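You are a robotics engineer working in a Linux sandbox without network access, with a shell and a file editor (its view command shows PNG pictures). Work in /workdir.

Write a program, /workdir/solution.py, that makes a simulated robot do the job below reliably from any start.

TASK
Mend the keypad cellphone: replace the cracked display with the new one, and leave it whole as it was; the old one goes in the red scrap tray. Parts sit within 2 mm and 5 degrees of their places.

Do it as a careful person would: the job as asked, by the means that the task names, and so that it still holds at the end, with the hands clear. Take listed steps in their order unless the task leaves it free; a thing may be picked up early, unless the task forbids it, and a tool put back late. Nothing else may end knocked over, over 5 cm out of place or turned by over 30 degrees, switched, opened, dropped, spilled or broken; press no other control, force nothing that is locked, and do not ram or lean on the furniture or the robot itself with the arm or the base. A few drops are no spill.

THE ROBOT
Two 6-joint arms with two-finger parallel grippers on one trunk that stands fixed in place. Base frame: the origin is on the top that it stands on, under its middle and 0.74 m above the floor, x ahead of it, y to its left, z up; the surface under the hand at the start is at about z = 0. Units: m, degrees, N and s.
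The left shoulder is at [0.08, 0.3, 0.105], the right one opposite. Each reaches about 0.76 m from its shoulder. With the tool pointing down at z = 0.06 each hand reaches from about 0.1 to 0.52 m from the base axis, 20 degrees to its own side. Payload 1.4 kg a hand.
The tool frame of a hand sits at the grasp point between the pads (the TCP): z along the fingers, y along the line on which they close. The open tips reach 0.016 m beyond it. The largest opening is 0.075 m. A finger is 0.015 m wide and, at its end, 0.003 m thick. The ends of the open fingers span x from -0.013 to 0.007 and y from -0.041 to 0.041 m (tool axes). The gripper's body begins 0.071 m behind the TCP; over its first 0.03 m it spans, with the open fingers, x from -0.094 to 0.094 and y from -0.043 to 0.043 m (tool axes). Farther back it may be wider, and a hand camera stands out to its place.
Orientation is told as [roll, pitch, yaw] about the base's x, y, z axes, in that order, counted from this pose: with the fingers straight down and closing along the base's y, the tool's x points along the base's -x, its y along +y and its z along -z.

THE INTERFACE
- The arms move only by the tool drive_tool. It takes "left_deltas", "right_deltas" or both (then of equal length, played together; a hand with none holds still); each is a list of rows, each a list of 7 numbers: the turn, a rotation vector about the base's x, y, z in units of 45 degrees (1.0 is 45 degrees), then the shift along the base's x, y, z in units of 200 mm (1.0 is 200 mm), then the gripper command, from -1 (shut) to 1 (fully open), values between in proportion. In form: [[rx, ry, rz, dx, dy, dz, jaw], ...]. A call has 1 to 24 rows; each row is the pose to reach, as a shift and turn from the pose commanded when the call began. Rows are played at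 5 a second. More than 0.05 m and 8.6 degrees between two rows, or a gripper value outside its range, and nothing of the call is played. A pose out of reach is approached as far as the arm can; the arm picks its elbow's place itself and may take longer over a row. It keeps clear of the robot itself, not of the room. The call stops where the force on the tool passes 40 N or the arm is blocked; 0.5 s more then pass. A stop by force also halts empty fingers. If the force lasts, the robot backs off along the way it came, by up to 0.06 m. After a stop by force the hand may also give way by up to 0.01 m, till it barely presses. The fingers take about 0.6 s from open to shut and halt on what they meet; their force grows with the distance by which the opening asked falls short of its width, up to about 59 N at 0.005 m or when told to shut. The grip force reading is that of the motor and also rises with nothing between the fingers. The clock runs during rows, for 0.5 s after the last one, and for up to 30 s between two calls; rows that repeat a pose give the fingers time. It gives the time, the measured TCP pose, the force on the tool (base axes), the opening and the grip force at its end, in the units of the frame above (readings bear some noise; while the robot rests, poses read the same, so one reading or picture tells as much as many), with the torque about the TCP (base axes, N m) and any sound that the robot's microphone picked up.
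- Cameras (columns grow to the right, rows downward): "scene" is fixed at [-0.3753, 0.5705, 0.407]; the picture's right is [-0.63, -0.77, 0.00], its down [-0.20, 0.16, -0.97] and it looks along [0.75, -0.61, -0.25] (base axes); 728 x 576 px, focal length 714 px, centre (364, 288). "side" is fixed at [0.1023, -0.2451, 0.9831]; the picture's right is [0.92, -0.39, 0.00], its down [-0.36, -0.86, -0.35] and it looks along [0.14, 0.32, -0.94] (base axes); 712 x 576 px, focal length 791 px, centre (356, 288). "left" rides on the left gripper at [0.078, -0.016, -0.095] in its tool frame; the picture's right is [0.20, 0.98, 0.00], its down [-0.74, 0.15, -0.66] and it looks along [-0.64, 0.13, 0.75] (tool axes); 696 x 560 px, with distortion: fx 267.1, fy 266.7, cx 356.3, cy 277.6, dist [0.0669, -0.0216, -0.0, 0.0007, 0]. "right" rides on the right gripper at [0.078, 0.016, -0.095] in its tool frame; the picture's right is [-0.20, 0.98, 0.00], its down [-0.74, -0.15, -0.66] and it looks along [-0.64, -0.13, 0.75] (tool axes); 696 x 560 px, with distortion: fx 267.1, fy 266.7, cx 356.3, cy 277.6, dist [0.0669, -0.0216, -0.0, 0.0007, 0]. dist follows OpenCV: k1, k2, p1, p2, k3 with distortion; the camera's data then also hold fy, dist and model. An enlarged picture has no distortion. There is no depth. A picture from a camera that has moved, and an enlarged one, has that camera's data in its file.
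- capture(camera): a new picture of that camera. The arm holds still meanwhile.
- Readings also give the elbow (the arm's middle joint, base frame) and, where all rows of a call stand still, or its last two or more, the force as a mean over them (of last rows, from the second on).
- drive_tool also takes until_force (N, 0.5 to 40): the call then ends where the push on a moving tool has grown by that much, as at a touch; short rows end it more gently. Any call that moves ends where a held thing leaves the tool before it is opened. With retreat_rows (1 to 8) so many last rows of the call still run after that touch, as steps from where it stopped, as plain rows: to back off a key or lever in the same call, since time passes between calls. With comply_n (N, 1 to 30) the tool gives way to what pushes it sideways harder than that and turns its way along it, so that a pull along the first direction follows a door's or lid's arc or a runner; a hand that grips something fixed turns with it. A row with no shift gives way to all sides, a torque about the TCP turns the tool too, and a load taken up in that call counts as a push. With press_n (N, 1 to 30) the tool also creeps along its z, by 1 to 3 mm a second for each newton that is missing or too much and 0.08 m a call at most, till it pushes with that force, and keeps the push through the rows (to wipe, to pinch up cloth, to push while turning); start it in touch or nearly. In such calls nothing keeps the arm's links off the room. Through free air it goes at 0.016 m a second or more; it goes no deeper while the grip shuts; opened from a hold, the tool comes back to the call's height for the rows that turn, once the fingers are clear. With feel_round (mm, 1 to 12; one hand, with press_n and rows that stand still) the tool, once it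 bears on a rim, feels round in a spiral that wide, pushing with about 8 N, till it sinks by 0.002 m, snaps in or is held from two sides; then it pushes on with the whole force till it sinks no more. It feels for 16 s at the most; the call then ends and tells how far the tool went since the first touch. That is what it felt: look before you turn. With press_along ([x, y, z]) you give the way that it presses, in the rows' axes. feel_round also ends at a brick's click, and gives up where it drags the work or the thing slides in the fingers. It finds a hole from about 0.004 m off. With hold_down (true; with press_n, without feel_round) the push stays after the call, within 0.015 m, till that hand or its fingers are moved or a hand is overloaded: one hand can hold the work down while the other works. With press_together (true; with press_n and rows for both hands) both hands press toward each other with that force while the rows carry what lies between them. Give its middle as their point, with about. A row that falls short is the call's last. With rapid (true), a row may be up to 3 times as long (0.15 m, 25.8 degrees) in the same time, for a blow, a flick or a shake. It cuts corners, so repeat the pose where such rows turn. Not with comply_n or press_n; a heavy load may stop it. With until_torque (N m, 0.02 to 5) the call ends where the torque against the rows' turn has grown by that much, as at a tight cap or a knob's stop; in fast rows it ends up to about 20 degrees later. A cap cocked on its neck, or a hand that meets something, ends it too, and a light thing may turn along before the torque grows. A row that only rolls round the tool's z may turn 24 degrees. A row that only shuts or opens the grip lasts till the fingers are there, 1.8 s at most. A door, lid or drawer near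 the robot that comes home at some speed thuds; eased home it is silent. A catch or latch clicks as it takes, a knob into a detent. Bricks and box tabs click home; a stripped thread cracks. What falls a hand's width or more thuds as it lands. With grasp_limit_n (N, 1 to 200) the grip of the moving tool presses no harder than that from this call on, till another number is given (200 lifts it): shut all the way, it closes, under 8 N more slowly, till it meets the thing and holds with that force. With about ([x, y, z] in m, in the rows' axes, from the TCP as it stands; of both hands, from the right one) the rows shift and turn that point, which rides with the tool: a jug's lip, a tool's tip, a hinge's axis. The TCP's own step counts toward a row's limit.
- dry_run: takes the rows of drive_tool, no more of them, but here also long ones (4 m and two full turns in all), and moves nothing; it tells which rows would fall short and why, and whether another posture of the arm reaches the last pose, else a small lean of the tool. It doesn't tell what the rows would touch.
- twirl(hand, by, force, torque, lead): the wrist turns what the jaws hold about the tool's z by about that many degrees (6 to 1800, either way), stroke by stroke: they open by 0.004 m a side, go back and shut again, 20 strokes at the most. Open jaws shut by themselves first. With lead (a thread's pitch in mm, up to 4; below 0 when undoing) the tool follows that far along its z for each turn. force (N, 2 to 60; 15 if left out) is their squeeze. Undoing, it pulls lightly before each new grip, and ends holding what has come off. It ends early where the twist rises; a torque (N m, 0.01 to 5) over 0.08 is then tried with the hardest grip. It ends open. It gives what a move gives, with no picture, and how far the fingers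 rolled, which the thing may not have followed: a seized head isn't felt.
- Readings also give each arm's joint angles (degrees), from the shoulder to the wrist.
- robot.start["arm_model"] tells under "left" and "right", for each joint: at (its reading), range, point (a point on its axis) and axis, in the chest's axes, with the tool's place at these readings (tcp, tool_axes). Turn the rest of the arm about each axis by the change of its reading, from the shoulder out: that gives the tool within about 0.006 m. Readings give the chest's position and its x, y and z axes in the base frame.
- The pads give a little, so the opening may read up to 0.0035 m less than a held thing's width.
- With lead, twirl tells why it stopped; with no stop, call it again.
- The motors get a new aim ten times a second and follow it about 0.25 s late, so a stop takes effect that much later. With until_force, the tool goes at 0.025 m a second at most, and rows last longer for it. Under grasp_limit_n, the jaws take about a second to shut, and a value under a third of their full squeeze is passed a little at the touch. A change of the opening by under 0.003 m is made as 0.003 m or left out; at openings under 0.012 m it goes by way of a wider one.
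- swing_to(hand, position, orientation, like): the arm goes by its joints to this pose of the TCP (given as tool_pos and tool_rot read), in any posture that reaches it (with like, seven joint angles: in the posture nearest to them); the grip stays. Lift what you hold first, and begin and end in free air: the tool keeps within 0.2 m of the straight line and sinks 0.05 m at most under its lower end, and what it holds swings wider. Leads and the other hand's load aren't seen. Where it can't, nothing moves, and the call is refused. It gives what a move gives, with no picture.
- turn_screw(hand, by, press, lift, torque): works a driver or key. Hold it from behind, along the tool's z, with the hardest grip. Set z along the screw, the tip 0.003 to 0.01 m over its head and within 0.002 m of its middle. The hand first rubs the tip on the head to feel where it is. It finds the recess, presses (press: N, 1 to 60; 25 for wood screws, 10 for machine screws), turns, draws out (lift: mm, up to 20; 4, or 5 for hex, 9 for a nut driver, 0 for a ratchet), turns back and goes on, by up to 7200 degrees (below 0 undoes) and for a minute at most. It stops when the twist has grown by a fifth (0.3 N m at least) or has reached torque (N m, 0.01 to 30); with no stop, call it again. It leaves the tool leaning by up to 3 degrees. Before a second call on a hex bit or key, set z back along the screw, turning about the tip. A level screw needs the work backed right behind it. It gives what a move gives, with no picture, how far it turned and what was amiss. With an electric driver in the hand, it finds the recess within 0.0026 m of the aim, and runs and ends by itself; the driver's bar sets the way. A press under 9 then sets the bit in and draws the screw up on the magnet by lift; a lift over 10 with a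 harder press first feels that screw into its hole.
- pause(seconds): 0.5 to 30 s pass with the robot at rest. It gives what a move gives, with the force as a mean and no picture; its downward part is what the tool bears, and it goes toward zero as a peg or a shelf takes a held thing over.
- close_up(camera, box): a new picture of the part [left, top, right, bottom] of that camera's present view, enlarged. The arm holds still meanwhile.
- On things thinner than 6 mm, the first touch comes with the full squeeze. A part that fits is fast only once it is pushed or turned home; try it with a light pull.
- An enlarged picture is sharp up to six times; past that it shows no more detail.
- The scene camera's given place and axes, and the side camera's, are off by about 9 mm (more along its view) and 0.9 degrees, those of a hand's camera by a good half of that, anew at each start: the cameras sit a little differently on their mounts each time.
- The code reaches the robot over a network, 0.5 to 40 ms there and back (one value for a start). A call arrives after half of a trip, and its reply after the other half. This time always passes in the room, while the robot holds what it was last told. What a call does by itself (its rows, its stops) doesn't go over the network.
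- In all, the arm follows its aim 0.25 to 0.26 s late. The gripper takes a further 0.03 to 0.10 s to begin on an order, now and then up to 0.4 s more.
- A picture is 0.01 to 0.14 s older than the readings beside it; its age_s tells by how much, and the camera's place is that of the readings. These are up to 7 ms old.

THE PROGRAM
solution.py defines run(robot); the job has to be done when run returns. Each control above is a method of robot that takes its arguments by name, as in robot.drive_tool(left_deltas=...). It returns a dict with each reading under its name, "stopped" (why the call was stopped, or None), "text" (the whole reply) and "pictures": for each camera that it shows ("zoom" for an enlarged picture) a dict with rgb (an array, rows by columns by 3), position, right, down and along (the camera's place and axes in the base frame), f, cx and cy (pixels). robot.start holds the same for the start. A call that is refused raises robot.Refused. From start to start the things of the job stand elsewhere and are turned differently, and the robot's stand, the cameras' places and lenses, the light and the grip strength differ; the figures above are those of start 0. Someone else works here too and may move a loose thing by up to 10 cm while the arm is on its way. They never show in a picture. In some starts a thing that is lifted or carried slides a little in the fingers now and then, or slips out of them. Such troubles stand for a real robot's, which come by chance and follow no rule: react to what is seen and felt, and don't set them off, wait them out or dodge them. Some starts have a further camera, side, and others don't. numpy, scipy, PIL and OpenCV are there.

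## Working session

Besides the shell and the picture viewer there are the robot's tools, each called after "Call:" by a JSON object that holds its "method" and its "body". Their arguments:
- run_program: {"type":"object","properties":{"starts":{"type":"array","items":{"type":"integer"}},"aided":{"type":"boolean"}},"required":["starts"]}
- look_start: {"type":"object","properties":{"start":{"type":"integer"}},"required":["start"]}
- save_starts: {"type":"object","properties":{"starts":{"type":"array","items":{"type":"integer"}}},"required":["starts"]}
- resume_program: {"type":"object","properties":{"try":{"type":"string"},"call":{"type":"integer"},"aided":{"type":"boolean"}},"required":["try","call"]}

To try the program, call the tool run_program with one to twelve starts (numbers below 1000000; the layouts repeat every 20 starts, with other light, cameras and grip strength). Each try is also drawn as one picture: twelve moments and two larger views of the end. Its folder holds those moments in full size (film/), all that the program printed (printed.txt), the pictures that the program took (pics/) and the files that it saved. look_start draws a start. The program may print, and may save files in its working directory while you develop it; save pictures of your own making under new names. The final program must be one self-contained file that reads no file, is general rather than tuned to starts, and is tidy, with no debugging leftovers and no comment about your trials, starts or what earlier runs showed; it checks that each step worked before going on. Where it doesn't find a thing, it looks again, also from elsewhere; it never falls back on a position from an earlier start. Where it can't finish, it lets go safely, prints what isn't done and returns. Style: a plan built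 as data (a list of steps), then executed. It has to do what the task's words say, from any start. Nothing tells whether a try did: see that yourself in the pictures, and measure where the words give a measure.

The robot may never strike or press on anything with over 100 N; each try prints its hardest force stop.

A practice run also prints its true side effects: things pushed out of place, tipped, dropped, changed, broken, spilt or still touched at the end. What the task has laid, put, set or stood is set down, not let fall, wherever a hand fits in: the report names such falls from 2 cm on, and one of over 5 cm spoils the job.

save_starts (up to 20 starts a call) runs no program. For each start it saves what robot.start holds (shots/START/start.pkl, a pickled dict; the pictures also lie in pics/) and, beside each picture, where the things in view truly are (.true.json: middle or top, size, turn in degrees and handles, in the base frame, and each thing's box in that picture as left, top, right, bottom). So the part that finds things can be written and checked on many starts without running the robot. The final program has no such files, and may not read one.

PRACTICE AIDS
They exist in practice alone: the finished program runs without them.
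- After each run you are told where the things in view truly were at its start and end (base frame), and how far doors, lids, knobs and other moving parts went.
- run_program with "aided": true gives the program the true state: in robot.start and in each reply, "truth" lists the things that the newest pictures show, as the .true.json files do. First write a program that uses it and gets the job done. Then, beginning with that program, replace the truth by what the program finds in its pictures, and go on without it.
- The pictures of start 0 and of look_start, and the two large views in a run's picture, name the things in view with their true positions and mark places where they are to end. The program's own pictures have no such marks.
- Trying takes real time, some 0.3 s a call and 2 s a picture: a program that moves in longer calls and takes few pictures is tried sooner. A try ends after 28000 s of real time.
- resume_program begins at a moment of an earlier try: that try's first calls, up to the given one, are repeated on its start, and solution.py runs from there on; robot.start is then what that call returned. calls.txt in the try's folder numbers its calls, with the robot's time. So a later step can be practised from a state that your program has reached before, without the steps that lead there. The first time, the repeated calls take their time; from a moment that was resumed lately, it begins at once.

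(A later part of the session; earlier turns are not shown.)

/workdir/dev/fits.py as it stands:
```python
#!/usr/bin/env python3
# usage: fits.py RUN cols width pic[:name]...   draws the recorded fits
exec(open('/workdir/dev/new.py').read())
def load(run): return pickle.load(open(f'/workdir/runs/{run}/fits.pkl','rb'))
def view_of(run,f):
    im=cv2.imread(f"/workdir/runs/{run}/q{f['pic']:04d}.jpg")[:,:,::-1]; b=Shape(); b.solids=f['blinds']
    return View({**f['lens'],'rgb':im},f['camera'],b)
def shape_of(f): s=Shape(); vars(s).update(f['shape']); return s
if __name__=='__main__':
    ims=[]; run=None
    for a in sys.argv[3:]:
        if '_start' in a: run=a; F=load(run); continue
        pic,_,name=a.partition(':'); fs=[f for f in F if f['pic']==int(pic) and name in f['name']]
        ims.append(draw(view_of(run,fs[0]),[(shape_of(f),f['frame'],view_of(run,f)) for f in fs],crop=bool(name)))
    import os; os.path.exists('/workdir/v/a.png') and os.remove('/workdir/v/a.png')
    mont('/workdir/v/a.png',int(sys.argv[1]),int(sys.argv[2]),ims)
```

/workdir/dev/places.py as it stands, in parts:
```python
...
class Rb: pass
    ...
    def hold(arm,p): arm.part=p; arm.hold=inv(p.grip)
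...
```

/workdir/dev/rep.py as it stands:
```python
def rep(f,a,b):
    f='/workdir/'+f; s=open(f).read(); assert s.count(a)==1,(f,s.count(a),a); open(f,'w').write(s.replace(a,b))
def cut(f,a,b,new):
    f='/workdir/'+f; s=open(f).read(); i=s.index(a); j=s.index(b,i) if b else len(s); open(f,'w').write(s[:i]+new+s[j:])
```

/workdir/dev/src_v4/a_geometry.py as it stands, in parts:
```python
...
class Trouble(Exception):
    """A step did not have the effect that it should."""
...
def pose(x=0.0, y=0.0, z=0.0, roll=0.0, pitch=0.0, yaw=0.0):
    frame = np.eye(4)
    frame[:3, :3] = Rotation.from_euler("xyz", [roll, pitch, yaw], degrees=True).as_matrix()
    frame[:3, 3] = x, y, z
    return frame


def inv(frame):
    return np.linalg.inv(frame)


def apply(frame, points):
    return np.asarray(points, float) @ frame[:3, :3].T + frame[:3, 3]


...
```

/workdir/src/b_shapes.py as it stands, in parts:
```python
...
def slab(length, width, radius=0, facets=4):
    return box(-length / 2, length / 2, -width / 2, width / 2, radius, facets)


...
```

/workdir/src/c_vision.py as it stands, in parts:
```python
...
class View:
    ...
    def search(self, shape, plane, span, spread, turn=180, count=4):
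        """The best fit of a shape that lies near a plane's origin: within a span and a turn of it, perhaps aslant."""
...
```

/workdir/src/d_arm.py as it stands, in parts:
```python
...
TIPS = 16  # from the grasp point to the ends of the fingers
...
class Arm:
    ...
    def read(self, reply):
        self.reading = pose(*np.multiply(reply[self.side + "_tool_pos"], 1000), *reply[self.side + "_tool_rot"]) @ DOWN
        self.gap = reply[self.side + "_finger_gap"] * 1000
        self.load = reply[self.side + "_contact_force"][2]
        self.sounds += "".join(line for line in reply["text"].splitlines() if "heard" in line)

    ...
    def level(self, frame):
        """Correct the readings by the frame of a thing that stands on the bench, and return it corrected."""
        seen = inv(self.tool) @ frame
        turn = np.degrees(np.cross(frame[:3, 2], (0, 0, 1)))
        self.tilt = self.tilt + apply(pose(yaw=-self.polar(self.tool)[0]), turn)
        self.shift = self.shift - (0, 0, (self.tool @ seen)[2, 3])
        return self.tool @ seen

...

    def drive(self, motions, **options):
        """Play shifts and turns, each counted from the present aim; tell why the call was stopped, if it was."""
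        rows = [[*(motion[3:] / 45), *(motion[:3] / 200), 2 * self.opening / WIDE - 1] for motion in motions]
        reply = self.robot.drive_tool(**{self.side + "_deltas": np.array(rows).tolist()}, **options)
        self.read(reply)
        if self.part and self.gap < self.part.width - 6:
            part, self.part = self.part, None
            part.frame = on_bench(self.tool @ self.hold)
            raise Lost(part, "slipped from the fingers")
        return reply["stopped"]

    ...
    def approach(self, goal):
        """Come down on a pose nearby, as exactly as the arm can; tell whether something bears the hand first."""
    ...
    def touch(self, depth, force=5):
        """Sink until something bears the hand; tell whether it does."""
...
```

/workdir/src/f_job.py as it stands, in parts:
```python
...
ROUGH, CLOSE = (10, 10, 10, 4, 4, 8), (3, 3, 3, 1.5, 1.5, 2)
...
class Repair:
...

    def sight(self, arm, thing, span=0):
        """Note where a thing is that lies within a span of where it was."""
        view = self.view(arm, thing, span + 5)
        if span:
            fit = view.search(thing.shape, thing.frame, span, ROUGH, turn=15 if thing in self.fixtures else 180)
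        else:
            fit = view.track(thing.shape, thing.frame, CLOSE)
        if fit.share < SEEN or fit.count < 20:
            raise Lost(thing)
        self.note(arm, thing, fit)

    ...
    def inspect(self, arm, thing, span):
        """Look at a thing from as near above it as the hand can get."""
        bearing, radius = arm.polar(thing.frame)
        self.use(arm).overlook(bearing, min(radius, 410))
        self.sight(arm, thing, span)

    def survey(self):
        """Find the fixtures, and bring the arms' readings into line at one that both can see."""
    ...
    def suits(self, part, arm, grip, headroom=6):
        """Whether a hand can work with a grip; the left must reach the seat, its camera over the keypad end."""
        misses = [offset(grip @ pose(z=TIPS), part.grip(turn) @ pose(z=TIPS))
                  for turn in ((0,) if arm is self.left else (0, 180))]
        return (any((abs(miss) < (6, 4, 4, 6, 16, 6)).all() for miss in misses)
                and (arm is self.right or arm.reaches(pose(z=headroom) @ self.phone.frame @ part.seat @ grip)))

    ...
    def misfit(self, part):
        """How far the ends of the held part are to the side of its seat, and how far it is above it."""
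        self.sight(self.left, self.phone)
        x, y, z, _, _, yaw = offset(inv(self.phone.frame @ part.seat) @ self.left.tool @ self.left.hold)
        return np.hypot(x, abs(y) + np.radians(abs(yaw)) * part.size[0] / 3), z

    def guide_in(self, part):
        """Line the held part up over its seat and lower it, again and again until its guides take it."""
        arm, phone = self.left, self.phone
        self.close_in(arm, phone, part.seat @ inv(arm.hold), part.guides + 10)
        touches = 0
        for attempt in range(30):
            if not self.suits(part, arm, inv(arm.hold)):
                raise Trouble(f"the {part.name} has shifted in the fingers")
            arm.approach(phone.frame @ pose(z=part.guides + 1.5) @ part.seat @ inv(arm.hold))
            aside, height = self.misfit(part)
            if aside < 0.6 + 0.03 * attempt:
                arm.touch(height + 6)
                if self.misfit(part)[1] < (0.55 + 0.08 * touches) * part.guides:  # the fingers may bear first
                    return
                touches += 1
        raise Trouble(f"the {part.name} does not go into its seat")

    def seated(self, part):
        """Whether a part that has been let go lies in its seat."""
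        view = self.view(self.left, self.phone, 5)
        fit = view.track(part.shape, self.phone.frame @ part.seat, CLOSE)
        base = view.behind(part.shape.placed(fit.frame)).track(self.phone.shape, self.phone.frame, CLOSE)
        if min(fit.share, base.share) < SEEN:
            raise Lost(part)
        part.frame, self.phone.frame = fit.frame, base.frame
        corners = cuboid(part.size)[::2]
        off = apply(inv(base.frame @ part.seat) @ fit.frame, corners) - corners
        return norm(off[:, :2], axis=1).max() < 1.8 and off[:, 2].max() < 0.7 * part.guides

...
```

```bash
cd /workdir && python3 - <<'E'
exec(open('dev/rep.py').read())
rep('src/d_arm.py','''        seen = inv(self.tool) @ frame
        turn =''','''        seen = inv(self.tool) @ frame
        if abs(inv(seen)[2, 3] - self.reading[2, 3]) > 15:  # the readings are never that far off: it was seen amiss
            return frame
        turn =''')
rep('src/f_job.py','''    def sight(self, arm, thing, span=0):
        """Note where a thing is that lies within a span of where it was."""
        view = self.view(arm, thing, span + 5)
        if span:
            fit = view.search(thing.shape, thing.frame, span, ROUGH, turn=15 if thing in self.fixtures else 180)
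''','''    def sight(self, arm, thing, span=0, turn=None):
        """Note where a thing is that lies within a span of where it was; a fixture is not expected to have turned."""
        view = self.view(arm, thing, span + 5)
        if span:
            fit = view.search(thing.shape, thing.frame, span, ROUGH, turn or (15 if thing in self.fixtures else 180))
''')
rep('src/f_job.py','''        self.sight(arm, thing, span)

    def survey''','''        self.sight(arm, thing, span, turn=180)

    def survey''')
E
grep -n "guide_in new" runs/024_start50/log.txt; awk '/-- guide_in new/{p=1} /SEATED new/{print; p=0} p' runs/024_start50/log.txt | grep -v "search\|track" | cut -c1-175 | sed 's/stopped in row/row/; s/(left hand).*//' | head -150
```

```text
264: 205 -- guide_in new display t=327.6
 205 -- guide_in new display t=327.6
 206    l 5x[0.00 -0.00 20.22 -0.00 0.00 -0.00]  T [180.70 -146.20 71.78 0.53 -5.54 -117.31] F [-1.1, 7.9, -1.5] gap 34.3  
 207    l 14x[122.56 186.97 -5.78 1.95 1.60 28.64]  SEAT [-1.50 -1.26 25.66 -0.43 0.96 -0.89] F [2.4, -4.1, -0.2] gap 34.3  
 209    l 5x[0.00 0.00 3.76 -0.00 -0.00 0.00]  SEAT [-1.26 -0.95 27.57 -0.05 0.82 -0.83] F [1.1, -1.5, -1.5] gap 34.3  
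 210    l 5x[0.98 -0.96 1.36 -0.58 -0.02 0.91]  SEAT [0.48 1.16 30.90 -0.03 0.04 0.37] F [-0.3, 1.3, -0.6] gap 34.3  
 211    l 5x[-1.12 0.54 -18.35 0.22 -0.00 -0.29]  SEAT [-0.90 -1.33 16.30 -0.12 0.14 0.37] F [0.0, -0.3, 0.7] gap 34.3  
 213    l 10x[0.39 -1.02 -13.31 -0.02 -0.10 -0.26]  SEAT [-1.50 -1.28 3.07 -0.06 0.54 0.04] F [-0.1, -1.2, 4.0] gap 34.3  
 214 MISS new display [-1.47 -1.90 3.32 0.15 0.49 0.05] hold [-1.68 0.32 -3.57 -1.57 -4.17 0.05]
 215    l 10x[1.80 -1.09 0.25 -0.43 0.08 -0.03]  SEAT [0.71 0.51 3.44 -0.05 -0.00 0.34] F [0.0, -1.4, 5.2] gap 34.3  
 216 MISS new display [0.76 0.49 3.42 -0.05 -0.05 0.46] hold [-1.72 0.31 -3.53 -1.64 -4.15 0.02]
 217    l 10x[-0.31 0.52 0.20 0.03 -0.03 -0.39]  SEAT [-1.02 -0.10 3.82 -0.16 -0.15 0.25] F [1.7, -3.8, 5.6] gap 34.3  
 218 MISS new display [-1.20 -0.17 3.48 -0.21 -0.06 0.26] hold [-1.69 0.31 -3.53 -1.61 -4.18 0.01]
 219    l 10x[0.08 -1.00 0.17 0.03 -0.14 -0.18]  SEAT [0.94 0.59 2.98 0.29 -0.16 -0.00] F [-0.6, 0.1, 1.0] gap 34.3  
 220 MISS new display [1.29 0.70 3.50 0.27 -0.18 -0.03] hold [-1.71 0.32 -3.57 -1.58 -4.18 0.04]
 221    l 10x[-0.45 1.02 0.16 0.11 0.20 0.02]  SEAT [-1.09 -0.66 4.10 -0.23 0.02 0.13] F [2.0, -3.3, 5.4] gap 34.3  
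 222 MISS new display [-1.07 -0.71 3.44 -0.20 0.01 0.11] hold [-1.72 0.30 -3.54 -1.57 -4.15 0.03]
 223    l 10x[0.48 -0.83 0.19 -0.00 -0.13 -0.06]  SEAT [0.81 0.70 3.93 0.10 0.21 -0.17] F [-0.8, 0.0, 1.3] gap 34.3  
 224 MISS new display [0.90 0.72 4.22 0.18 0.20 0.00] hold [-1.76 0.32 -3.46 -1.70 -4.15 -0.01]
 225    l 10x[-0.48 0.71 -0.23 -0.13 0.11 -0.00]  SEAT [-0.76 -0.61 3.63 -0.12 -0.10 0.28] F [1.7, -3.9, 6.3] gap 34.3  
 226 MISS new display [-0.89 -0.43 3.43 -0.18 -0.09 0.20] hold [-1.75 0.30 -3.51 -1.64 -4.12 -0.01]
 227    l 10x[0.24 -0.68 0.20 0.05 -0.12 -0.13]  SEAT [-0.02 -0.39 3.22 0.11 0.01 -0.08] F [0.6, -1.9, 3.1] gap 34.3  
 228 MISS new display [0.10 -0.77 3.34 0.17 0.02 -0.17] hold [-1.74 0.32 -3.51 -1.60 -4.15 0.03]
 229    l 10x[0.57 0.06 0.25 -0.01 0.10 0.11]  SEAT [1.34 0.84 3.94 -0.13 0.02 0.10] F [-0.9, 0.2, 2.5] gap 34.3  
 230 MISS new display [1.14 1.17 4.41 -0.14 -0.10 0.19] hold [-1.75 0.32 -3.49 -1.63 -4.16 0.01]
 231    l 10x[-1.01 0.86 -0.34 0.06 -0.08 -0.12]  SEAT [-1.30 -1.64 3.90 0.06 0.20 -0.10] F [2.2, -2.5, 6.1] gap 34.3  
 232 MISS new display [-1.45 -1.49 3.32 -0.01 0.30 -0.14] hold [-1.74 0.31 -3.52 -1.60 -4.13 0.03]
 233    l 10x[1.31 -1.13 0.26 -0.23 -0.01 0.08]  SEAT [0.38 0.88 3.04 -0.01 -0.40 0.07] F [-0.9, 0.3, 0.6] gap 34.3  
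 234 MISS new display [0.29 0.81 3.47 0.09 -0.37 0.16] hold [-1.71 0.30 -3.56 -1.62 -4.17 0.02]
 235    l 20x[0.00 0.00 -9.47 0.00 0.00 0.00] {'until_force': 5} SEAT [1.29 0.51 3.87 0.19 -0.37 0.06] F [-3.1, 3.3, 0.1] gap 34.3 row 9 
 236 MISS new display [0.72 1.18 3.47 0.07 -0.41 0.12] hold [-1.73 0.29 -3.55 -1.60 -4.17 0.05]
 237    l 10x[-0.95 0.39 0.18 0.34 0.04 -0.07]  SEAT [-0.15 1.27 5.45 -0.03 0.29 0.00] F [-0.2, 0.3, 1.0] gap 34.3  
 238 MISS new display [0.79 0.40 5.65 0.03 0.20 -0.08] hold [-1.71 0.30 -3.52 -1.69 -4.16 -0.01]
 239    l 20x[0.00 0.00 -11.65 0.00 0.00 0.00] {'until_force': 5} SEAT [0.78 -0.20 3.85 0.03 0.20 -0.18] F [-2.8, 3.6, -1.5] gap 34.3 row 6 
 240    l 20x[0.00 0.00 -11.65 0.00 0.00 0.00] {'until_force': 5} SEAT [1.35 0.84 4.26 0.23 -0.00 -0.07] F [-2.6, 3.4, -1.0] gap 34.3 row 3 
 241 MISS new display [1.15 1.00 4.11 0.24 -0.01 -0.06] hold [-1.67 0.34 -3.59 -1.67 -4.21 0.01]
 242    l 10x[-0.74 0.90 -0.16 0.00 0.17 0.03]  SEAT [-1.45 -0.16 5.62 -0.26 -0.11 0.10] F [-1.2, 0.3, 0.5] gap 34.3  
 243 MISS new display [-1.09 -0.36 5.81 -0.26 -0.04 0.05] hold [-1.74 0.29 -3.49 -1.60 -4.17 0.02]
 244    l 10x[0.18 -0.88 -1.64 0.02 -0.18 -0.02]  SEAT [-0.46 -0.93 3.60 -0.06 0.16 -0.14] F [0.1, -2.5, 2.9] gap 34.3  
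 245 MISS new display [-1.02 -1.02 3.33 -0.08 0.23 -0.20] hold [-1.78 0.30 -3.48 -1.60 -4.10 0.01]
 246    l 10x[0.79 -0.72 0.25 -0.16 -0.04 0.13]  SEAT [1.71 0.24 4.04 0.02 -0.17 -0.29] F [-0.8, 0.2, 1.5] gap 34.3  
 247 MISS new display [2.09 0.61 4.43 0.14 -0.19 -0.18] hold [-1.71 0.28 -3.55 -1.68 -4.16 -0.03]
 248    l 10x[-0.41 1.86 -0.36 0.12 0.09 0.11]  SEAT [-1.84 -0.60 4.02 -0.26 0.21 0.09] F [0.0, -1.7, 1.8] gap 34.3  
 249 MISS new display [-2.35 -0.71 3.52 -0.38 0.26 0.13] hold [-1.73 0.32 -3.53 -1.65 -4.16 -0.00]
 250    l 10x[0.46 -2.12 0.14 -0.17 -0.31 -0.07]  SEAT [-0.33 0.10 3.02 0.32 0.26 -0.12] F [-0.9, 0.9, 3.2] gap 34.3  
 251 MISS new display [0.07 0.16 3.34 0.19 0.14 -0.24] hold [-1.70 0.32 -3.59 -1.63 -4.16 0.02]
 252    l 20x[0.00 0.00 -9.34 0.00 0.00 0.00] {'until_force': 5} SEAT [0.42 0.35 3.75 0.19 -0.06 -0.23] F [-3.1, 3.8, -0.3] gap 34.3 row 5 
 253 MISS new display [0.61 0.33 3.52 0.26 -0.04 -0.26] hold [-1.72 0.28 -3.55 -1.55 -4.14 0.05]
 254    l 10x[-0.16 0.39 0.14 0.01 0.19 0.19]  SEAT [0.45 0.08 4.23 -0.03 -0.23 0.02] F [0.6, -1.0, 0.4] gap 34.3  
 255 MISS new display [0.23 0.22 4.39 0.11 -0.17 0.12] hold [-1.73 0.31 -3.50 -1.70 -4.17 -0.04]
 256    l 20x[0.00 0.00 -10.39 0.00 0.00 0.00] {'until_force': 5} SEAT [0.53 0.54 3.79 0.20 -0.18 0.03] F [-0.3, 0.6, 2.2] gap 34.3 row 5 
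 257 MISS new display [0.42 0.45 3.48 0.04 -0.22 0.07] hold [-1.70 0.31 -3.53 -1.65 -4.18 0.00]
 258    l 10x[-0.26 0.20 0.17 0.15 0.02 -0.03]  SEAT [0.45 0.36 5.17 0.14 0.07 -0.03] F [-0.2, 0.0, 1.2] gap 34.3  
 259 MISS new display [0.70 0.16 5.51 0.27 0.09 -0.16] hold [-1.72 0.32 -3.55 -1.67 -4.18 0.02]
 260    l 20x[0.00 0.00 -11.51 0.00 0.00 0.00] {'until_force': 5} SEAT [0.06 -0.23 3.61 0.27 0.19 -0.16] F [-3.2, 3.6, -0.1] gap 34.3 row 9 
 261    l 20x[0.00 0.00 -11.51 0.00 0.00 0.00] {'until_force': 5} SEAT [0.61 0.64 3.51 0.17 0.09 -0.06] F [-3.3, 2.6, -0.1] gap 34.3 row 8 
 262 MISS new display [0.47 0.81 3.51 0.09 0.02 0.04] hold [-1.71 0.28 -3.53 -1.64 -4.16 -0.02]
 263    l 10x[-0.57 0.28 0.15 -0.01 0.05 -0.02]  SEAT [0.54 -0.49 5.61 0.10 0.02 -0.06] F [0.2, -0.5, 1.9] gap 34.3  
 264 MISS new display [0.50 -0.49 5.60 0.13 0.08 -0.18] hold [-1.71 0.32 -3.52 -1.63 -4.20 0.01]
 265    l 20x[0.00 0.00 -11.60 0.00 0.00 0.00] {'until_force': 5} SEAT [1.01 -0.99 3.90 0.23 -0.02 -0.37] F [-3.0, 3.4, -1.2] gap 34.3 row 7 
 266    l 20x[0.00 0.00 -11.60 0.00 0.00 0.00] {'until_force': 5} SEAT [0.94 0.02 3.60 0.23 -0.02 -0.17] F [-2.7, 3.5, -0.2] gap 34.3 row 8 
 267 MISS new display [0.93 -0.06 3.56 0.15 -0.07 -0.18] hold [-1.73 0.28 -3.54 -1.57 -4.15 0.02]
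 268    l 10x[0.03 0.69 0.12 0.03 0.09 0.11]  SEAT [-1.76 -1.01 3.65 -0.35 0.23 -0.02] F [1.3, -2.4, 0.8] gap 34.3  
 269 MISS new display [-1.68 -1.26 3.41 -0.23 0.28 -0.04] hold [-1.74 0.28 -3.51 -1.62 -4.12 0.01]
 270    l 10x[1.03 -1.39 0.20 -0.20 -0.16 0.02]  SEAT [0.98 0.15 5.02 0.07 -0.22 -0.02] F [0.3, -0.7, 0.6] gap 34.3  
 271 MISS new display [0.72 0.55 5.01 0.00 -0.21 0.09] hold [-1.72 0.31 -3.49 -1.61 -4.19 0.00]
 272    l 20x[0.00 0.00 -11.01 0.00 0.00 0.00] {'until_force': 5} SEAT [0.79 0.24 3.21 0.00 -0.11 -0.01] F [-2.9, 3.7, -1.4] gap 34.3 row 8 
 273    l 20x[0.00 0.00 -11.01 0.00 0.00 0.00] {'until_force': 5} SEAT [1.31 0.33 3.21 0.00 -0.21 -0.01] F [-3.0, 3.5, -0.7] gap 34.3 row 9 
 274 MISS new display [0.91 0.70 3.53 0.01 -0.26 0.05] hold [-1.71 0.30 -3.56 -1.60 -4.16 -0.00]
 275    l 10x[-0.50 0.61 0.15 0.19 0.01 -0.02]  SEAT [-1.33 -0.33 3.71 0.11 0.24 -0.05] F [1.9, -1.9, 3.9] gap 34.3  
 276 MISS new display [-0.72 -1.05 3.30 0.09 0.29 -0.15] hold [-1.74 0.31 -3.47 -1.62 -4.13 -0.04]
 277    l 10x[0.86 -0.41 0.27 -0.22 0.05 0.09]  SEAT [0.66 0.18 3.72 -0.10 -0.30 0.14] F [-0.3, -0.9, 0.8] gap 34.3  
 278 MISS new display [0.56 0.33 4.02 -0.08 -0.29 0.14] hold [-1.74 0.31 -3.52 -1.64 -4.15 0.02]
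 279    l 20x[0.00 0.00 -10.02 0.00 0.00 0.00] {'until_force': 5} SEAT [0.76 0.55 3.62 0.02 -0.29 0.15] F [-4.4, 3.7, -0.2] gap 34.3 row 8 
 280 MISS new display [0.77 0.59 3.77 -0.02 -0.28 0.19] hold [-1.69 0.30 -3.55 -1.63 -4.19 -0.03]
 281    l 10x[-0.40 0.47 0.02 0.21 -0.01 -0.12]  SEAT [-0.42 0.54 4.56 0.07 0.11 0.09] F [-1.2, -0.8, 1.4] gap 34.3  
 282 MISS new display [-0.17 0.53 4.83 0.08 0.11 0.09] hold [-1.70 0.30 -3.56 -1.63 -4.20 -0.01]
 283    l 20x[0.00 0.00 -10.83 0.00 0.00 0.00] {'until_force': 5} SEAT [0.13 0.22 3.93 0.08 0.11 0.09] F [-1.1, 1.8, 1.2] gap 34.3 row 9 
 284 MISS new display [-0.26 0.41 3.35 0.05 0.10 0.04] hold [-1.72 0.31 -3.54 -1.57 -4.15 0.04]
 285    l 10x[-0.23 -0.13 0.24 -0.05 0.03 -0.02]  SEAT [0.10 0.90 3.85 0.05 -0.10 0.04] F [-0.7, -0.8, 0.1] gap 34.3  
 286 MISS new display [0.39 0.64 3.87 0.07 -0.08 0.13] hold [-1.69 0.29 -3.57 -1.64 -4.17 -0.04]
 287    l 20x[0.00 0.00 -9.87 0.00 0.00 0.00] {'until_force': 5} SEAT [0.36 0.52 3.37 -0.03 0.02 0.12] F [-1.1, -0.4, 2.1] gap 34.3 row 7 
 288 MISS new display [0.45 0.60 3.41 0.01 -0.08 0.09] hold [-1.73 0.31 -3.49 -1.60 -4.16 0.02]
 289    l 10x[-0.40 0.25 0.21 0.04 0.01 -0.05]  SEAT [-0.93 -0.92 4.50 -0.19 0.12 0.07] F [-0.5, -0.6, 0.8] gap 34.3  
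 290 MISS new display [-0.91 -0.90 4.98 -0.15 0.16 0.03] hold [-1.72 0.32 -3.52 -1.62 -4.17 -0.00]
 291    l 20x[0.00 0.00 -10.98 0.00 0.00 0.00] {'until_force': 5} SEAT [-0.06 0.30 3.98 -0.05 0.06 0.04] F [-1.5, 0.1, 1.6] gap 34.3 row 7 
 292 MISS new display [-0.03 -0.05 3.47 -0.14 0.05 0.03] hold [-1.70 0.32 -3.55 -1.58 -4.16 0.05]
 293    l 10x[0.01 -0.01 0.17 -0.02 -0.09 -0.02]  SEAT [0.69 -0.37 4.27 0.26 -0.05 -0.04] F [-0.9, 0.1, 1.2] gap 34.3  
 294 MISS new display [0.51 -0.12 4.39 0.39 0.03 -0.05] hold [-1.76 0.29 -3.50 -1.63 -4.14 -0.03]
 295    l 20x[0.00 0.00 -10.39 0.00 0.00 0.00] {'until_force': 5} SEAT [0.39 0.05 3.28 0.29 0.13 -0.06] F [-1.5, -0.9, 1.6] gap 34.3 row 8 
 296 MISS new display [0.67 -0.00 3.32 0.10 0.08 -0.10] hold [-1.71 0.30 -3.55 -1.51 -4.16 0.08]
 297    l 10x[0.00 0.48 0.26 -0.04 0.06 0.05]  SEAT [-0.51 -0.34 5.32 -0.19 -0.02 0.08] F [-0.7, -0.2, 1.8] gap 34.3  
 298 MISS new display [-0.55 -0.24 5.38 -0.02 -0.00 0.17] hold [-1.77 0.31 -3.43 -1.62 -4.14 0.01]
 299    l 20x[0.00 0.00 -11.38 0.00 0.00 0.00] {'until_force': 5} SEAT [-0.40 -0.24 3.47 -0.02 0.20 0.16] F [-3.0, 3.1, 0.4] gap 34.3 row 9 
 300    l 20x[0.00 0.00 -11.38 0.00 0.00 0.00] {'until_force': 5} SEAT [-0.52 -0.01 3.78 0.08 -0.10 0.27] F [0.5, -2.5, 2.0] gap 34.3 row 2 
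 301 MISS new display [-0.59 -0.17 3.44 -0.08 -0.04 0.19] hold [-1.70 0.30 -3.52 -1.57 -4.16 0.00]
 302    l 3x[0.00 0.00 0.00 0.00 0.00 0.00]  T [303.00 41.10 40.52 -1.85 -4.20 -88.44] F [-1.8, 2.4, -1.8] gap 38.5  
 303    l 7x[-1.03 1.09 18.00 0.00 0.00 0.00]  T [303.90 41.00 55.12 -1.75 -4.40 -88.44] F [0.8, -0.9, -2.1] gap 38.5  
 303 -- seated new display t=460.8
 304 SEATED new display True [0.16 -0.22 0.15 0.10 -0.02 -0.06]
```

```bash
cd /workdir && awk '$1>=186 && $1<=212' runs/024_start50/log.txt | grep -v "^ *[0-9]* truth" | cut -c1-190 | sed 's/stopped in row/row/; s/(left hand).*//' | head -60; grep -h "HOLD.*display" runs/02[34]*/log.txt | awk '{print $3,$5,$6,$7,$8,$9,$10}' | sort | awk '{printf "%s | ", $0} NR%3==0{print ""}'
```

```text
 186    r 7x[-1.38 -0.60 18.00 0.00 0.00 0.00]  T [371.36 -184.48 38.58 0.17 0.01 -89.02] F [0.0, 0.8, -2.2] gap 47.1  
 187   search q187 cracked display 1.00/162 moved [0.03 -0.25 -0.82 -0.63 0.05 0.16] at [372.29 -184.40 4.78 -1.18 0.09 91.05] 0.3s
 187 == put_in new display t=294.8
 187 -- pick_up new display left t=294.8
 187 -- grasp left new display new display t=294.8
 188    r 5x[-0.00 0.00 41.42 0.00 0.00 0.00]  T [370.46 -184.98 79.88 -0.02 0.00 -89.12] F [-0.6, 0.3, -2.3] gap 47.1  
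 189    r 24x[-35.99 -172.06 44.77 -3.30 -0.35 131.39]  T [337.66 -355.08 124.68 1.61 1.36 40.51] F [3.0, 0.7, 1.3] gap 47.1  
 190    r 6x[-4.92 -8.12 2.63 -0.00 0.14 7.71]  T [331.86 -365.58 128.08 1.92 1.12 48.71] F [3.3, 1.3, 0.4] gap 47.1  
 191    l 24x[-49.53 -413.59 -41.26 -3.75 -1.42 -55.74]  T [279.40 -65.60 90.18 0.96 -3.20 -105.54] F [-3.4, 5.5, -2.2] gap 41.1  
 192    l 11x[-96.55 -78.02 -9.22 -0.78 0.44 -12.45]  T [183.10 -144.70 81.88 0.81 -3.95 -117.83] F [-0.8, 6.8, -1.3] gap 41.1  
 193   search q193 new display 1.00/167 moved [2.70 -1.72 2.52 0.06 -0.53 0.08] at [177.87 -145.84 14.85 0.09 -0.27 -117.47] 0.3s
 194    l 5x[-4.70 -0.06 -1.88 0.05 0.81 0.28]  T [178.60 -143.60 79.08 0.03 -3.84 -117.63] F [1.3, -1.3, 0.7] gap 41.1  
 195    l 5x[-0.19 -1.09 -30.87 -0.41 0.15 0.16]  T [177.30 -141.30 45.38 -0.67 -3.83 -117.43] F [2.3, -8.3, 0.6] gap 41.1  
 196   search q196 new display 1.00/138 moved [-0.42 1.00 1.49 0.04 -0.11 0.13] at [178.95 -145.92 16.34 0.12 -0.38 -117.34] 0.3s
 197    l 10x[2.03 -3.36 -5.50 -0.80 -0.38 0.09]  T [178.50 -145.40 42.18 0.24 -4.33 -117.13] F [0.1, -3.4, 1.2] gap 41.1  
 198   track q198 new display 1.00/167 moved [-0.91 0.96 -0.95 -0.08 -0.17 0.15] at [180.21 -145.56 15.39 0.04 -0.55 -117.19] 0.0s
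 199    l 10x[2.16 0.81 -3.17 -0.06 0.19 -0.05]  T [180.50 -145.20 37.98 0.24 -4.33 -116.83] F [1.3, -5.2, 1.2] gap 41.1  
 200   track q200 new display 1.00/167 moved [0.59 0.02 0.15 0.11 0.02 -0.03] at [179.96 -146.10 15.55 0.15 -0.53 -117.22] 0.0s
 201    l 10x[0.00 0.14 -4.88 -0.08 0.10 -0.34]  T [180.40 -144.70 33.08 -0.27 -4.53 -117.02] F [0.6, -6.0, 0.5] gap 41.1  
 202   track q202 new display 1.00/167 moved [-0.09 -0.08 0.23 -0.09 0.00 -0.01] at [179.93 -145.97 15.78 0.06 -0.53 -117.22] 0.0s
 203    l 3x[0.00 0.00 -0.00 0.00 0.00 0.00] {'grasp_limit_n': 20} T [179.90 -145.30 31.58 -0.17 -4.73 -117.22] F [0.5, -3.4, 0.1] gap 34.3  
 204    l 7x[-0.39 1.45 16.00 0.00 0.00 0.00]  T [180.50 -145.50 45.78 0.13 -5.04 -117.22] F [-0.1, -0.7, -2.9] gap 34.3  
 205   search q205 new display 1.00/130 moved [1.54 -0.29 1.52 1.21 -0.20 -0.12] at [179.60 -147.50 31.53 1.57 -1.03 -117.32] 0.2s
 205 HOLD new display [-1.93 0.27 -3.11 -1.44 -4.00 0.17] tilt [0.08 1.37 0.00] shift [0.00 0.00 -1.42]
 205 -- guide_in new display t=327.6
 206    l 5x[0.00 -0.00 20.22 -0.00 0.00 -0.00]  T [180.70 -146.20 71.78 0.53 -5.54 -117.31] F [-1.1, 7.9, -1.5] gap 34.3  
 207    l 14x[122.56 186.97 -5.78 1.95 1.60 28.64]  SEAT [-1.50 -1.26 25.66 -0.43 0.96 -0.89] F [2.4, -4.1, -0.2] gap 34.3  
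 208   search q208 new display 0.99/129 moved [-0.13 0.05 0.24 -0.02 0.25 0.08] at [301.78 40.44 48.91 -0.45 1.22 -89.51] 0.1s
 208   search q208 phone 0.94/510 moved [-0.26 0.09 0.76 -0.20 0.10 0.05] at [302.71 57.09 0.76 -0.20 0.10 -88.66] 0.5s
 209    l 5x[0.00 0.00 3.76 -0.00 -0.00 0.00]  SEAT [-1.26 -0.95 27.57 -0.05 0.82 -0.83] F [1.1, -1.5, -1.5] gap 34.3  
 210    l 5x[0.98 -0.96 1.36 -0.58 -0.02 0.91]  SEAT [0.48 1.16 30.90 -0.03 0.04 0.37] F [-0.3, 1.3, -0.6] gap 34.3  
 211    l 5x[-1.12 0.54 -18.35 0.22 -0.00 -0.29]  SEAT [-0.90 -1.33 16.30 -0.12 0.14 0.37] F [0.0, -0.3, 0.7] gap 34.3  
 212   search q212 new display 1.00/129 moved [-0.08 -0.05 0.14 -0.08 -0.05 -0.06] at [301.94 39.95 39.43 -0.20 0.09 -88.36] 0.1s
 212   search q212 phone 0.90/508 moved [0.25 -0.81 -0.74 -0.04 0.05 -0.03] at [302.13 56.73 -0.74 -0.04 0.05 -88.69] 0.5s
cracked [-0.02 -0.08 -0.59 -0.01 -0.05 -179.90] | cracked [-0.08 0.02 -0.02 -0.16 0.10 -179.99] | cracked [-0.12 -0.08 -0.87 -0.27 0.01 179.88] | 
cracked [-0.15 -0.01 -0.08 -0.10 0.12 0.31] | cracked [-0.16 0.11 0.08 0.62 -0.43 -179.80] | cracked [-0.17 -0.11 0.02 -0.35 0.33 -179.93] | 
cracked [-0.20 -0.03 -0.03 0.07 -0.17 0.06] | cracked [-0.20 -0.12 -0.26 0.43 0.48 -179.76] | cracked [-0.25 -0.06 -0.77 -0.20 -0.24 -179.88] | 
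cracked [-0.29 -0.07 0.04 0.14 -0.13 -0.11] | cracked [-0.35 -0.03 -0.02 -0.05 -0.04 -0.11] | cracked [-0.43 -0.13 0.29 0.13 0.30 -179.59] | 
cracked [-0.55 0.04 -0.43 -0.03 -0.40 0.08] | cracked [-0.57 -0.04 -0.82 0.37 -0.37 0.68] | cracked [-0.65 -0.06 -1.21 0.24 0.01 0.13] | 
cracked [-0.91 -0.20 0.05 0.35 0.04 0.06] | cracked [-3.06 -0.27 0.54 0.95 -8.39 -0.05] | cracked [0.07 -0.07 -0.70 0.02 -0.14 -179.75] | 
cracked [0.08 0.01 0.19 -0.23 -0.21 0.39] | cracked [0.19 -0.03 -0.02 0.03 -0.00 -0.02] | cracked [0.19 -0.06 -0.29 0.27 0.28 0.05] | 
cracked [0.20 -0.13 -0.75 -0.04 0.24 -179.94] | cracked [0.24 0.07 -0.38 0.15 -0.14 0.12] | cracked [0.26 0.12 -0.99 0.01 -0.44 -179.66] | 
cracked [0.29 0.04 -0.28 -0.09 -0.40 0.07] | cracked [0.31 -0.03 0.15 0.11 -0.09 0.02] | cracked [0.31 0.03 -0.94 -0.01 -0.20 -179.92] | 
cracked [0.35 -0.10 -0.80 -0.08 0.05 179.89] | cracked [0.43 0.10 -0.05 -0.45 0.10 -0.40] | cracked [0.47 -0.12 -0.94 -0.15 -0.08 -180.00] | 
cracked [0.50 -0.13 -0.45 0.27 0.25 -179.91] | cracked [0.54 -0.03 -1.16 -0.13 0.17 179.98] | cracked [0.61 -0.02 -0.33 0.08 -0.15 -0.26] | 
cracked [0.71 0.03 -1.18 -0.17 0.50 179.93] | cracked [0.77 0.07 0.03 -0.37 -0.31 0.04] | cracked [0.79 -0.81 12.63 0.13 0.21 -179.99] | 
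cracked [0.89 0.03 -0.16 -0.13 -0.26 -0.09] | cracked [1.08 -0.02 -0.99 -0.22 0.12 179.93] | cracked [1.18 0.01 -0.99 0.09 -0.20 -179.83] | 
new [-0.05 0.02 -0.99 -0.02 -0.44 0.20] | new [-0.08 -0.33 -2.01 1.40 -0.05 -0.20] | new [-0.28 -0.12 -0.95 0.56 -0.29 0.32] | 
new [-0.46 -0.33 -1.76 1.33 -0.10 0.20] | new [-0.50 0.01 0.53 0.03 -0.36 0.13] | new [-0.63 -0.72 -0.74 2.86 -0.49 0.02] | 
new [-0.67 -0.46 -0.93 1.30 -0.36 0.33] | new [-0.80 -0.25 0.45 1.05 -0.21 0.17] | new [-1.04 -0.02 0.03 0.04 0.13 0.02] | 
new [-1.15 -0.68 -1.38 2.49 -0.38 0.02] | new [-1.62 0.05 -1.94 -0.06 0.03 -0.14] | new [-1.93 0.27 -3.11 -1.44 -4.00 0.17] | 
new [-2.90 -0.45 -0.49 1.88 -12.45 0.17] | new [-3.44 -0.02 -0.29 0.00 -11.85 0.25] | new [0.04 -0.06 -0.38 0.23 -0.16 -0.02] | 
new [0.23 -0.63 -1.54 2.44 -0.24 0.07] | new [0.23 0.16 -0.36 -0.53 -0.61 -0.09] | new [0.92 0.21 -0.00 -0.56 -0.45 -0.03] | 
```

```bash
cd /workdir && python3 - <<'E'
exec(open('dev/rep.py').read())
rep('src/d_arm.py','''    def drive(self, motions''','''    def overhang(self):
        """How far the fingers reach below the underside of the part that they hold."""
        return -apply(inv(self.hold), [(x, y, TIPS) for x, y in slab(12, self.gap + 4)])[:, 2].min()

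    def drive(self, motions''')
cut('src/f_job.py','''        touches = 0
''','''    def seated''','''        for attempt in range(30):
            if not self.suits(part, arm, inv(arm.hold)):
                raise Trouble(f"the {part.name} has shifted in the fingers")
            slack = 0.03 * attempt
            arm.approach(phone.frame @ pose(z=max(part.guides, arm.overhang()) + 1.5) @ part.seat @ inv(arm.hold))
            aside, height = self.misfit(part)
            if aside < 0.6 + slack:
                arm.touch(height + 6)
                aside, height = self.misfit(part)
                on_fingers = height < arm.overhang() + 0.8 + slack and aside < 0.6 + slack  # it can go no lower
                if on_fingers or height < (0.55 + slack) * part.guides:
                    return
        raise Trouble(f"the {part.name} does not go into its seat")

''')
E
awk '/-- guide_in back/{p=1} /SEATED back/{print; p=0} p' runs/024_start40/log.txt | grep -v "search" | cut -c1-175 | sed 's/stopped in row/row/; s/(left hand).*//' | tail -62
```

```text
 337 -- guide_in back cover t=508.2
 338    l 5x[0.00 0.00 29.49 -0.00 -0.00 -0.00]  T [377.30 334.60 66.01 -0.64 0.38 -89.62] F [0.0, -0.5, -2.1] gap 46.7  
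 339    l 14x[-73.84 -232.05 -0.01 -2.34 -1.29 0.04]  SEAT [-0.44 -3.32 18.05 -0.18 -0.36 -0.52] F [-1.4, 2.8, -0.4] gap 46.7  
 341    l 5x[3.59 -0.84 -2.65 0.49 -0.16 0.46]  SEAT [0.78 0.21 15.11 -0.29 -0.24 -0.39] F [-2.6, 2.2, -1.2] gap 46.7  
 342    l 5x[-0.31 0.66 -0.09 0.09 -0.26 0.27]  SEAT [0.51 0.92 15.21 0.32 -0.02 0.10] F [1.6, -0.3, 1.2] gap 46.7  
 344    l 10x[-0.52 0.57 -8.53 -0.02 0.11 -0.03]  SEAT [-0.98 1.91 8.16 0.78 0.55 0.43] F [-0.9, 1.1, 1.6] gap 46.7  
 345   track q345 phone 0.86/244 moved [-0.20 -0.18 -0.50 -0.08 -0.08 0.06] at [303.91 102.60 -0.50 -0.08 -0.08 -89.46] 0.1s
 345 MISS back cover [-0.66 2.03 8.54 0.86 0.55 0.38] hold [-0.22 -0.23 0.21 1.19 -0.14 0.09]
 346    l 10x[-1.55 -0.30 -1.37 -0.49 0.80 -0.35]  SEAT [0.13 0.69 7.64 -0.13 -0.05 0.40] F [0.3, 0.2, 1.8] gap 46.7  
 347   track q347 phone 0.87/246 moved [0.00 0.20 -0.04 -0.11 -0.02 0.02] at [304.19 102.69 -0.04 -0.11 -0.02 -89.45] 0.1s
 347 MISS back cover [0.10 0.40 7.75 -0.09 0.04 0.35] hold [-0.20 -0.24 0.14 1.25 -0.20 0.12]
 348    l 10x[-0.26 0.06 -0.61 -0.02 -0.06 -0.27]  SEAT [-0.37 -0.33 6.85 0.11 0.24 0.25] F [0.4, -1.0, 1.9] gap 46.7  
 349   track q349 phone 0.86/203 moved [0.32 -0.06 0.42 0.07 -0.08 -0.00] at [304.25 102.39 0.42 0.07 -0.08 -89.45] 0.1s
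 349 MISS back cover [-0.65 -0.24 6.41 0.05 0.34 0.24] hold [-0.20 -0.22 0.16 1.24 -0.22 0.13]
 350    l 10x[0.14 -0.33 0.21 -0.26 0.02 -0.18]  SEAT [-1.59 -1.79 5.81 -0.15 0.14 0.14] F [-0.3, -0.2, 2.2] gap 46.7  
 351   track q351 phone 0.84/196 moved [-0.47 0.29 -0.05 0.03 0.04 0.07] at [304.47 102.95 -0.05 0.03 0.04 -89.38] 0.1s
 351 MISS back cover [-1.13 -2.06 5.85 -0.14 0.09 0.07] hold [-0.21 -0.21 0.16 1.20 -0.21 0.14]
 352    l 10x[1.86 -0.86 0.61 -0.04 -0.08 -0.04]  SEAT [0.47 1.32 7.35 0.15 -0.12 -0.12] F [-1.5, -0.8, 2.0] gap 46.7  
 353   track q353 phone 0.85/261 moved [0.07 0.09 -0.26 -0.02 0.08 0.02] at [304.54 102.85 -0.26 -0.02 0.08 -89.37] 0.1s
 353 MISS back cover [0.28 1.16 7.75 0.24 -0.07 -0.06] hold [-0.18 -0.14 0.03 1.13 -0.34 0.06]
 354    l 10x[-0.87 0.13 -0.61 0.03 0.17 0.03]  SEAT [0.62 1.16 7.55 0.24 0.13 -0.17] F [-0.7, 0.9, 1.0] gap 46.7  
 355   track q355 phone 0.87/265 moved [0.00 -0.07 -0.05 -0.01 -0.05 0.01] at [304.49 102.76 -0.05 -0.01 -0.05 -89.35] 0.1s
 355 MISS back cover [0.65 1.22 7.58 0.23 0.17 -0.19] hold [-0.19 -0.15 0.04 1.15 -0.34 0.07]
 356    l 10x[-0.94 0.47 -0.48 -0.12 0.16 0.11]  SEAT [-0.81 -1.12 5.48 -0.27 -0.02 0.02] F [0.7, -1.5, 1.0] gap 46.7  
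 357   track q357 phone 0.85/197 moved [0.21 -0.20 0.24 0.02 -0.04 -0.05] at [304.30 102.59 0.24 0.02 -0.04 -89.40] 0.1s
 357 MISS back cover [-0.95 -0.84 5.13 -0.32 -0.08 0.03] hold [-0.21 -0.24 0.16 1.18 -0.24 0.10]
 358    l 10x[0.52 -0.74 1.30 0.05 -0.25 -0.01]  SEAT [0.37 0.28 6.53 0.07 -0.09 -0.16] F [-0.5, -0.2, 2.3] gap 46.7  
 359   track q359 phone 0.86/256 moved [-0.18 0.05 -0.36 -0.03 0.04 0.04] at [304.33 102.81 -0.36 -0.03 0.04 -89.36] 0.1s
 359 MISS back cover [0.52 0.18 6.89 0.11 -0.11 -0.22] hold [-0.22 -0.21 0.16 1.18 -0.25 0.11]
 360    l 20x[0.00 0.00 -12.89 0.00 0.00 0.00] {'until_force': 5} SEAT [0.22 -0.01 1.89 0.11 -0.11 -0.22] F [-0.3, 0.1, 3.7] gap 46.7 row 13 
 361    l 20x[0.00 0.00 -12.89 0.00 0.00 0.00] {'until_force': 5} SEAT [-0.18 0.09 1.89 0.11 -0.11 -0.12] F [0.1, -1.4, 2.7] gap 46.7 row 5 
 362   track q362 phone 0.80/200 moved [-0.01 0.67 -1.19 0.84 0.27 0.17] at [305.03 102.79 -1.19 0.84 0.27 -89.19] 0.1s
 362 MISS back cover [-0.31 -0.06 3.07 -0.72 -0.37 -0.28] hold [-0.24 -0.23 0.16 1.18 -0.27 0.11]
 363    l 10x[-0.09 -0.26 3.47 0.29 -0.66 0.24]  SEAT [-0.00 0.50 8.77 -0.23 -0.07 -0.39] F [-0.3, 0.6, 1.9] gap 46.7  
 364   track q364 phone 0.86/246 moved [0.24 -0.92 1.53 -0.91 -0.22 -0.21] at [303.34 102.28 1.53 -0.91 -0.22 -89.39] 0.1s
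 364 MISS back cover [-0.12 0.79 7.26 0.66 0.19 -0.16] hold [-0.24 -0.22 0.16 1.20 -0.31 0.10]
 365    l 10x[-0.37 -0.03 -0.25 -0.13 0.61 0.08]  SEAT [0.28 0.69 7.26 0.36 0.19 -0.16] F [-0.5, 0.1, 0.7] gap 46.7  
 366   track q366 phone 0.85/261 moved [-0.38 0.24 -0.09 0.05 -0.00 -0.00] at [304.49 102.88 -0.09 0.05 -0.00 -89.41] 0.1s
 366 MISS back cover [0.65 0.48 7.35 0.34 0.19 -0.17] hold [-0.23 -0.21 0.16 1.17 -0.31 0.11]
 367    l 10x[-0.21 0.49 -0.31 -0.13 0.27 0.09]  SEAT [0.37 -0.98 6.25 -0.15 -0.20 0.14] F [0.7, -0.8, 0.2] gap 46.7  
 368   track q368 phone 0.85/240 moved [0.28 -0.08 0.21 0.05 -0.07 0.05] at [304.36 102.61 0.21 0.05 -0.07 -89.36] 0.1s
 368 MISS back cover [0.13 -0.89 6.03 -0.22 -0.11 0.07] hold [-0.23 -0.19 0.17 1.19 -0.33 0.12]
 369    l 10x[0.59 0.05 0.47 0.07 -0.15 -0.03]  SEAT [0.18 0.68 7.52 -0.02 0.09 0.07] F [-0.5, -0.1, 2.0] gap 46.7  
 370   track q370 phone 0.87/247 moved [-0.00 0.01 -0.09 -0.07 -0.01 -0.00] at [304.32 102.67 -0.09 -0.07 -0.01 -89.36] 0.1s
 370 MISS back cover [0.19 0.64 7.63 0.06 0.10 0.09] hold [-0.23 -0.21 0.15 1.18 -0.34 0.10]
 371    l 20x[0.00 0.00 -13.63 0.00 0.00 0.00] {'until_force': 5} SEAT [-0.49 0.18 1.73 0.16 -0.00 0.19] F [1.3, -2.7, 3.7] gap 46.7 row 11 
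 372    l 20x[0.00 0.00 -13.63 0.00 0.00 0.00] {'until_force': 5} SEAT [-0.39 0.04 1.63 0.06 -0.00 0.09] F [-0.3, -0.1, 3.1] gap 46.7 row 5 
 373   track q373 phone 0.79/199 moved [-0.14 0.31 -1.47 0.86 0.21 0.07] at [304.70 102.83 -1.47 0.86 0.21 -89.29] 0.1s
 373 MISS back cover [-0.36 0.25 3.08 -0.82 -0.22 0.04] hold [-0.24 -0.22 0.18 1.19 -0.33 0.09]
 374    l 15x[0.00 0.00 0.00 0.00 0.00 0.00] {'press_n': 25, 'press_along': [0, 0, -1]} SEAT [-1.75 -1.66 -1.63 -0.92 -0.02 0.03] F [0.7, -2.7, 25.9] gap 46.7  ['heard: snap']
 375    l 3x[0.00 0.00 0.00 0.00 0.00 0.00]  T [303.90 102.80 52.25 0.78 -0.75 -89.24] F [1.0, 0.3, 0.1] gap 59.8  
 376    l 7x[-1.17 0.94 18.00 0.00 0.00 0.00]  T [304.50 102.10 54.95 0.48 -0.55 -89.25] F [0.6, -0.2, -1.9] gap 59.8  
 377    l 5x[-0.60 0.70 15.30 -0.20 -0.30 0.01]  T [303.30 103.50 70.25 0.57 -0.65 -89.24] F [-0.5, -0.4, -1.7] gap 59.8  
 377 -- seated back cover t=570.6
 378   track q378 back cover 0.99/162 moved [0.08 -0.56 2.66 -1.04 -0.19 -0.06] at [303.34 102.54 33.86 -1.04 -0.18 -89.34] 0.0s
 378   track q378 phone 0.76/234 moved [0.32 -0.38 0.44 0.04 0.11 -0.09] at [303.53 102.29 0.44 0.04 0.11 -89.38] 0.1s
 378 SEATED back cover True [-0.31 -0.16 2.22 -1.08 -0.29 0.03]
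```

```bash
cd /workdir && export OMP_NUM_THREADS=1 OPENBLAS_NUM_THREADS=1 && python3 dev/fits.py 2 800 024_start40 378:phone 373:phone 370:phone 378:back
```

```text
(no output)
```

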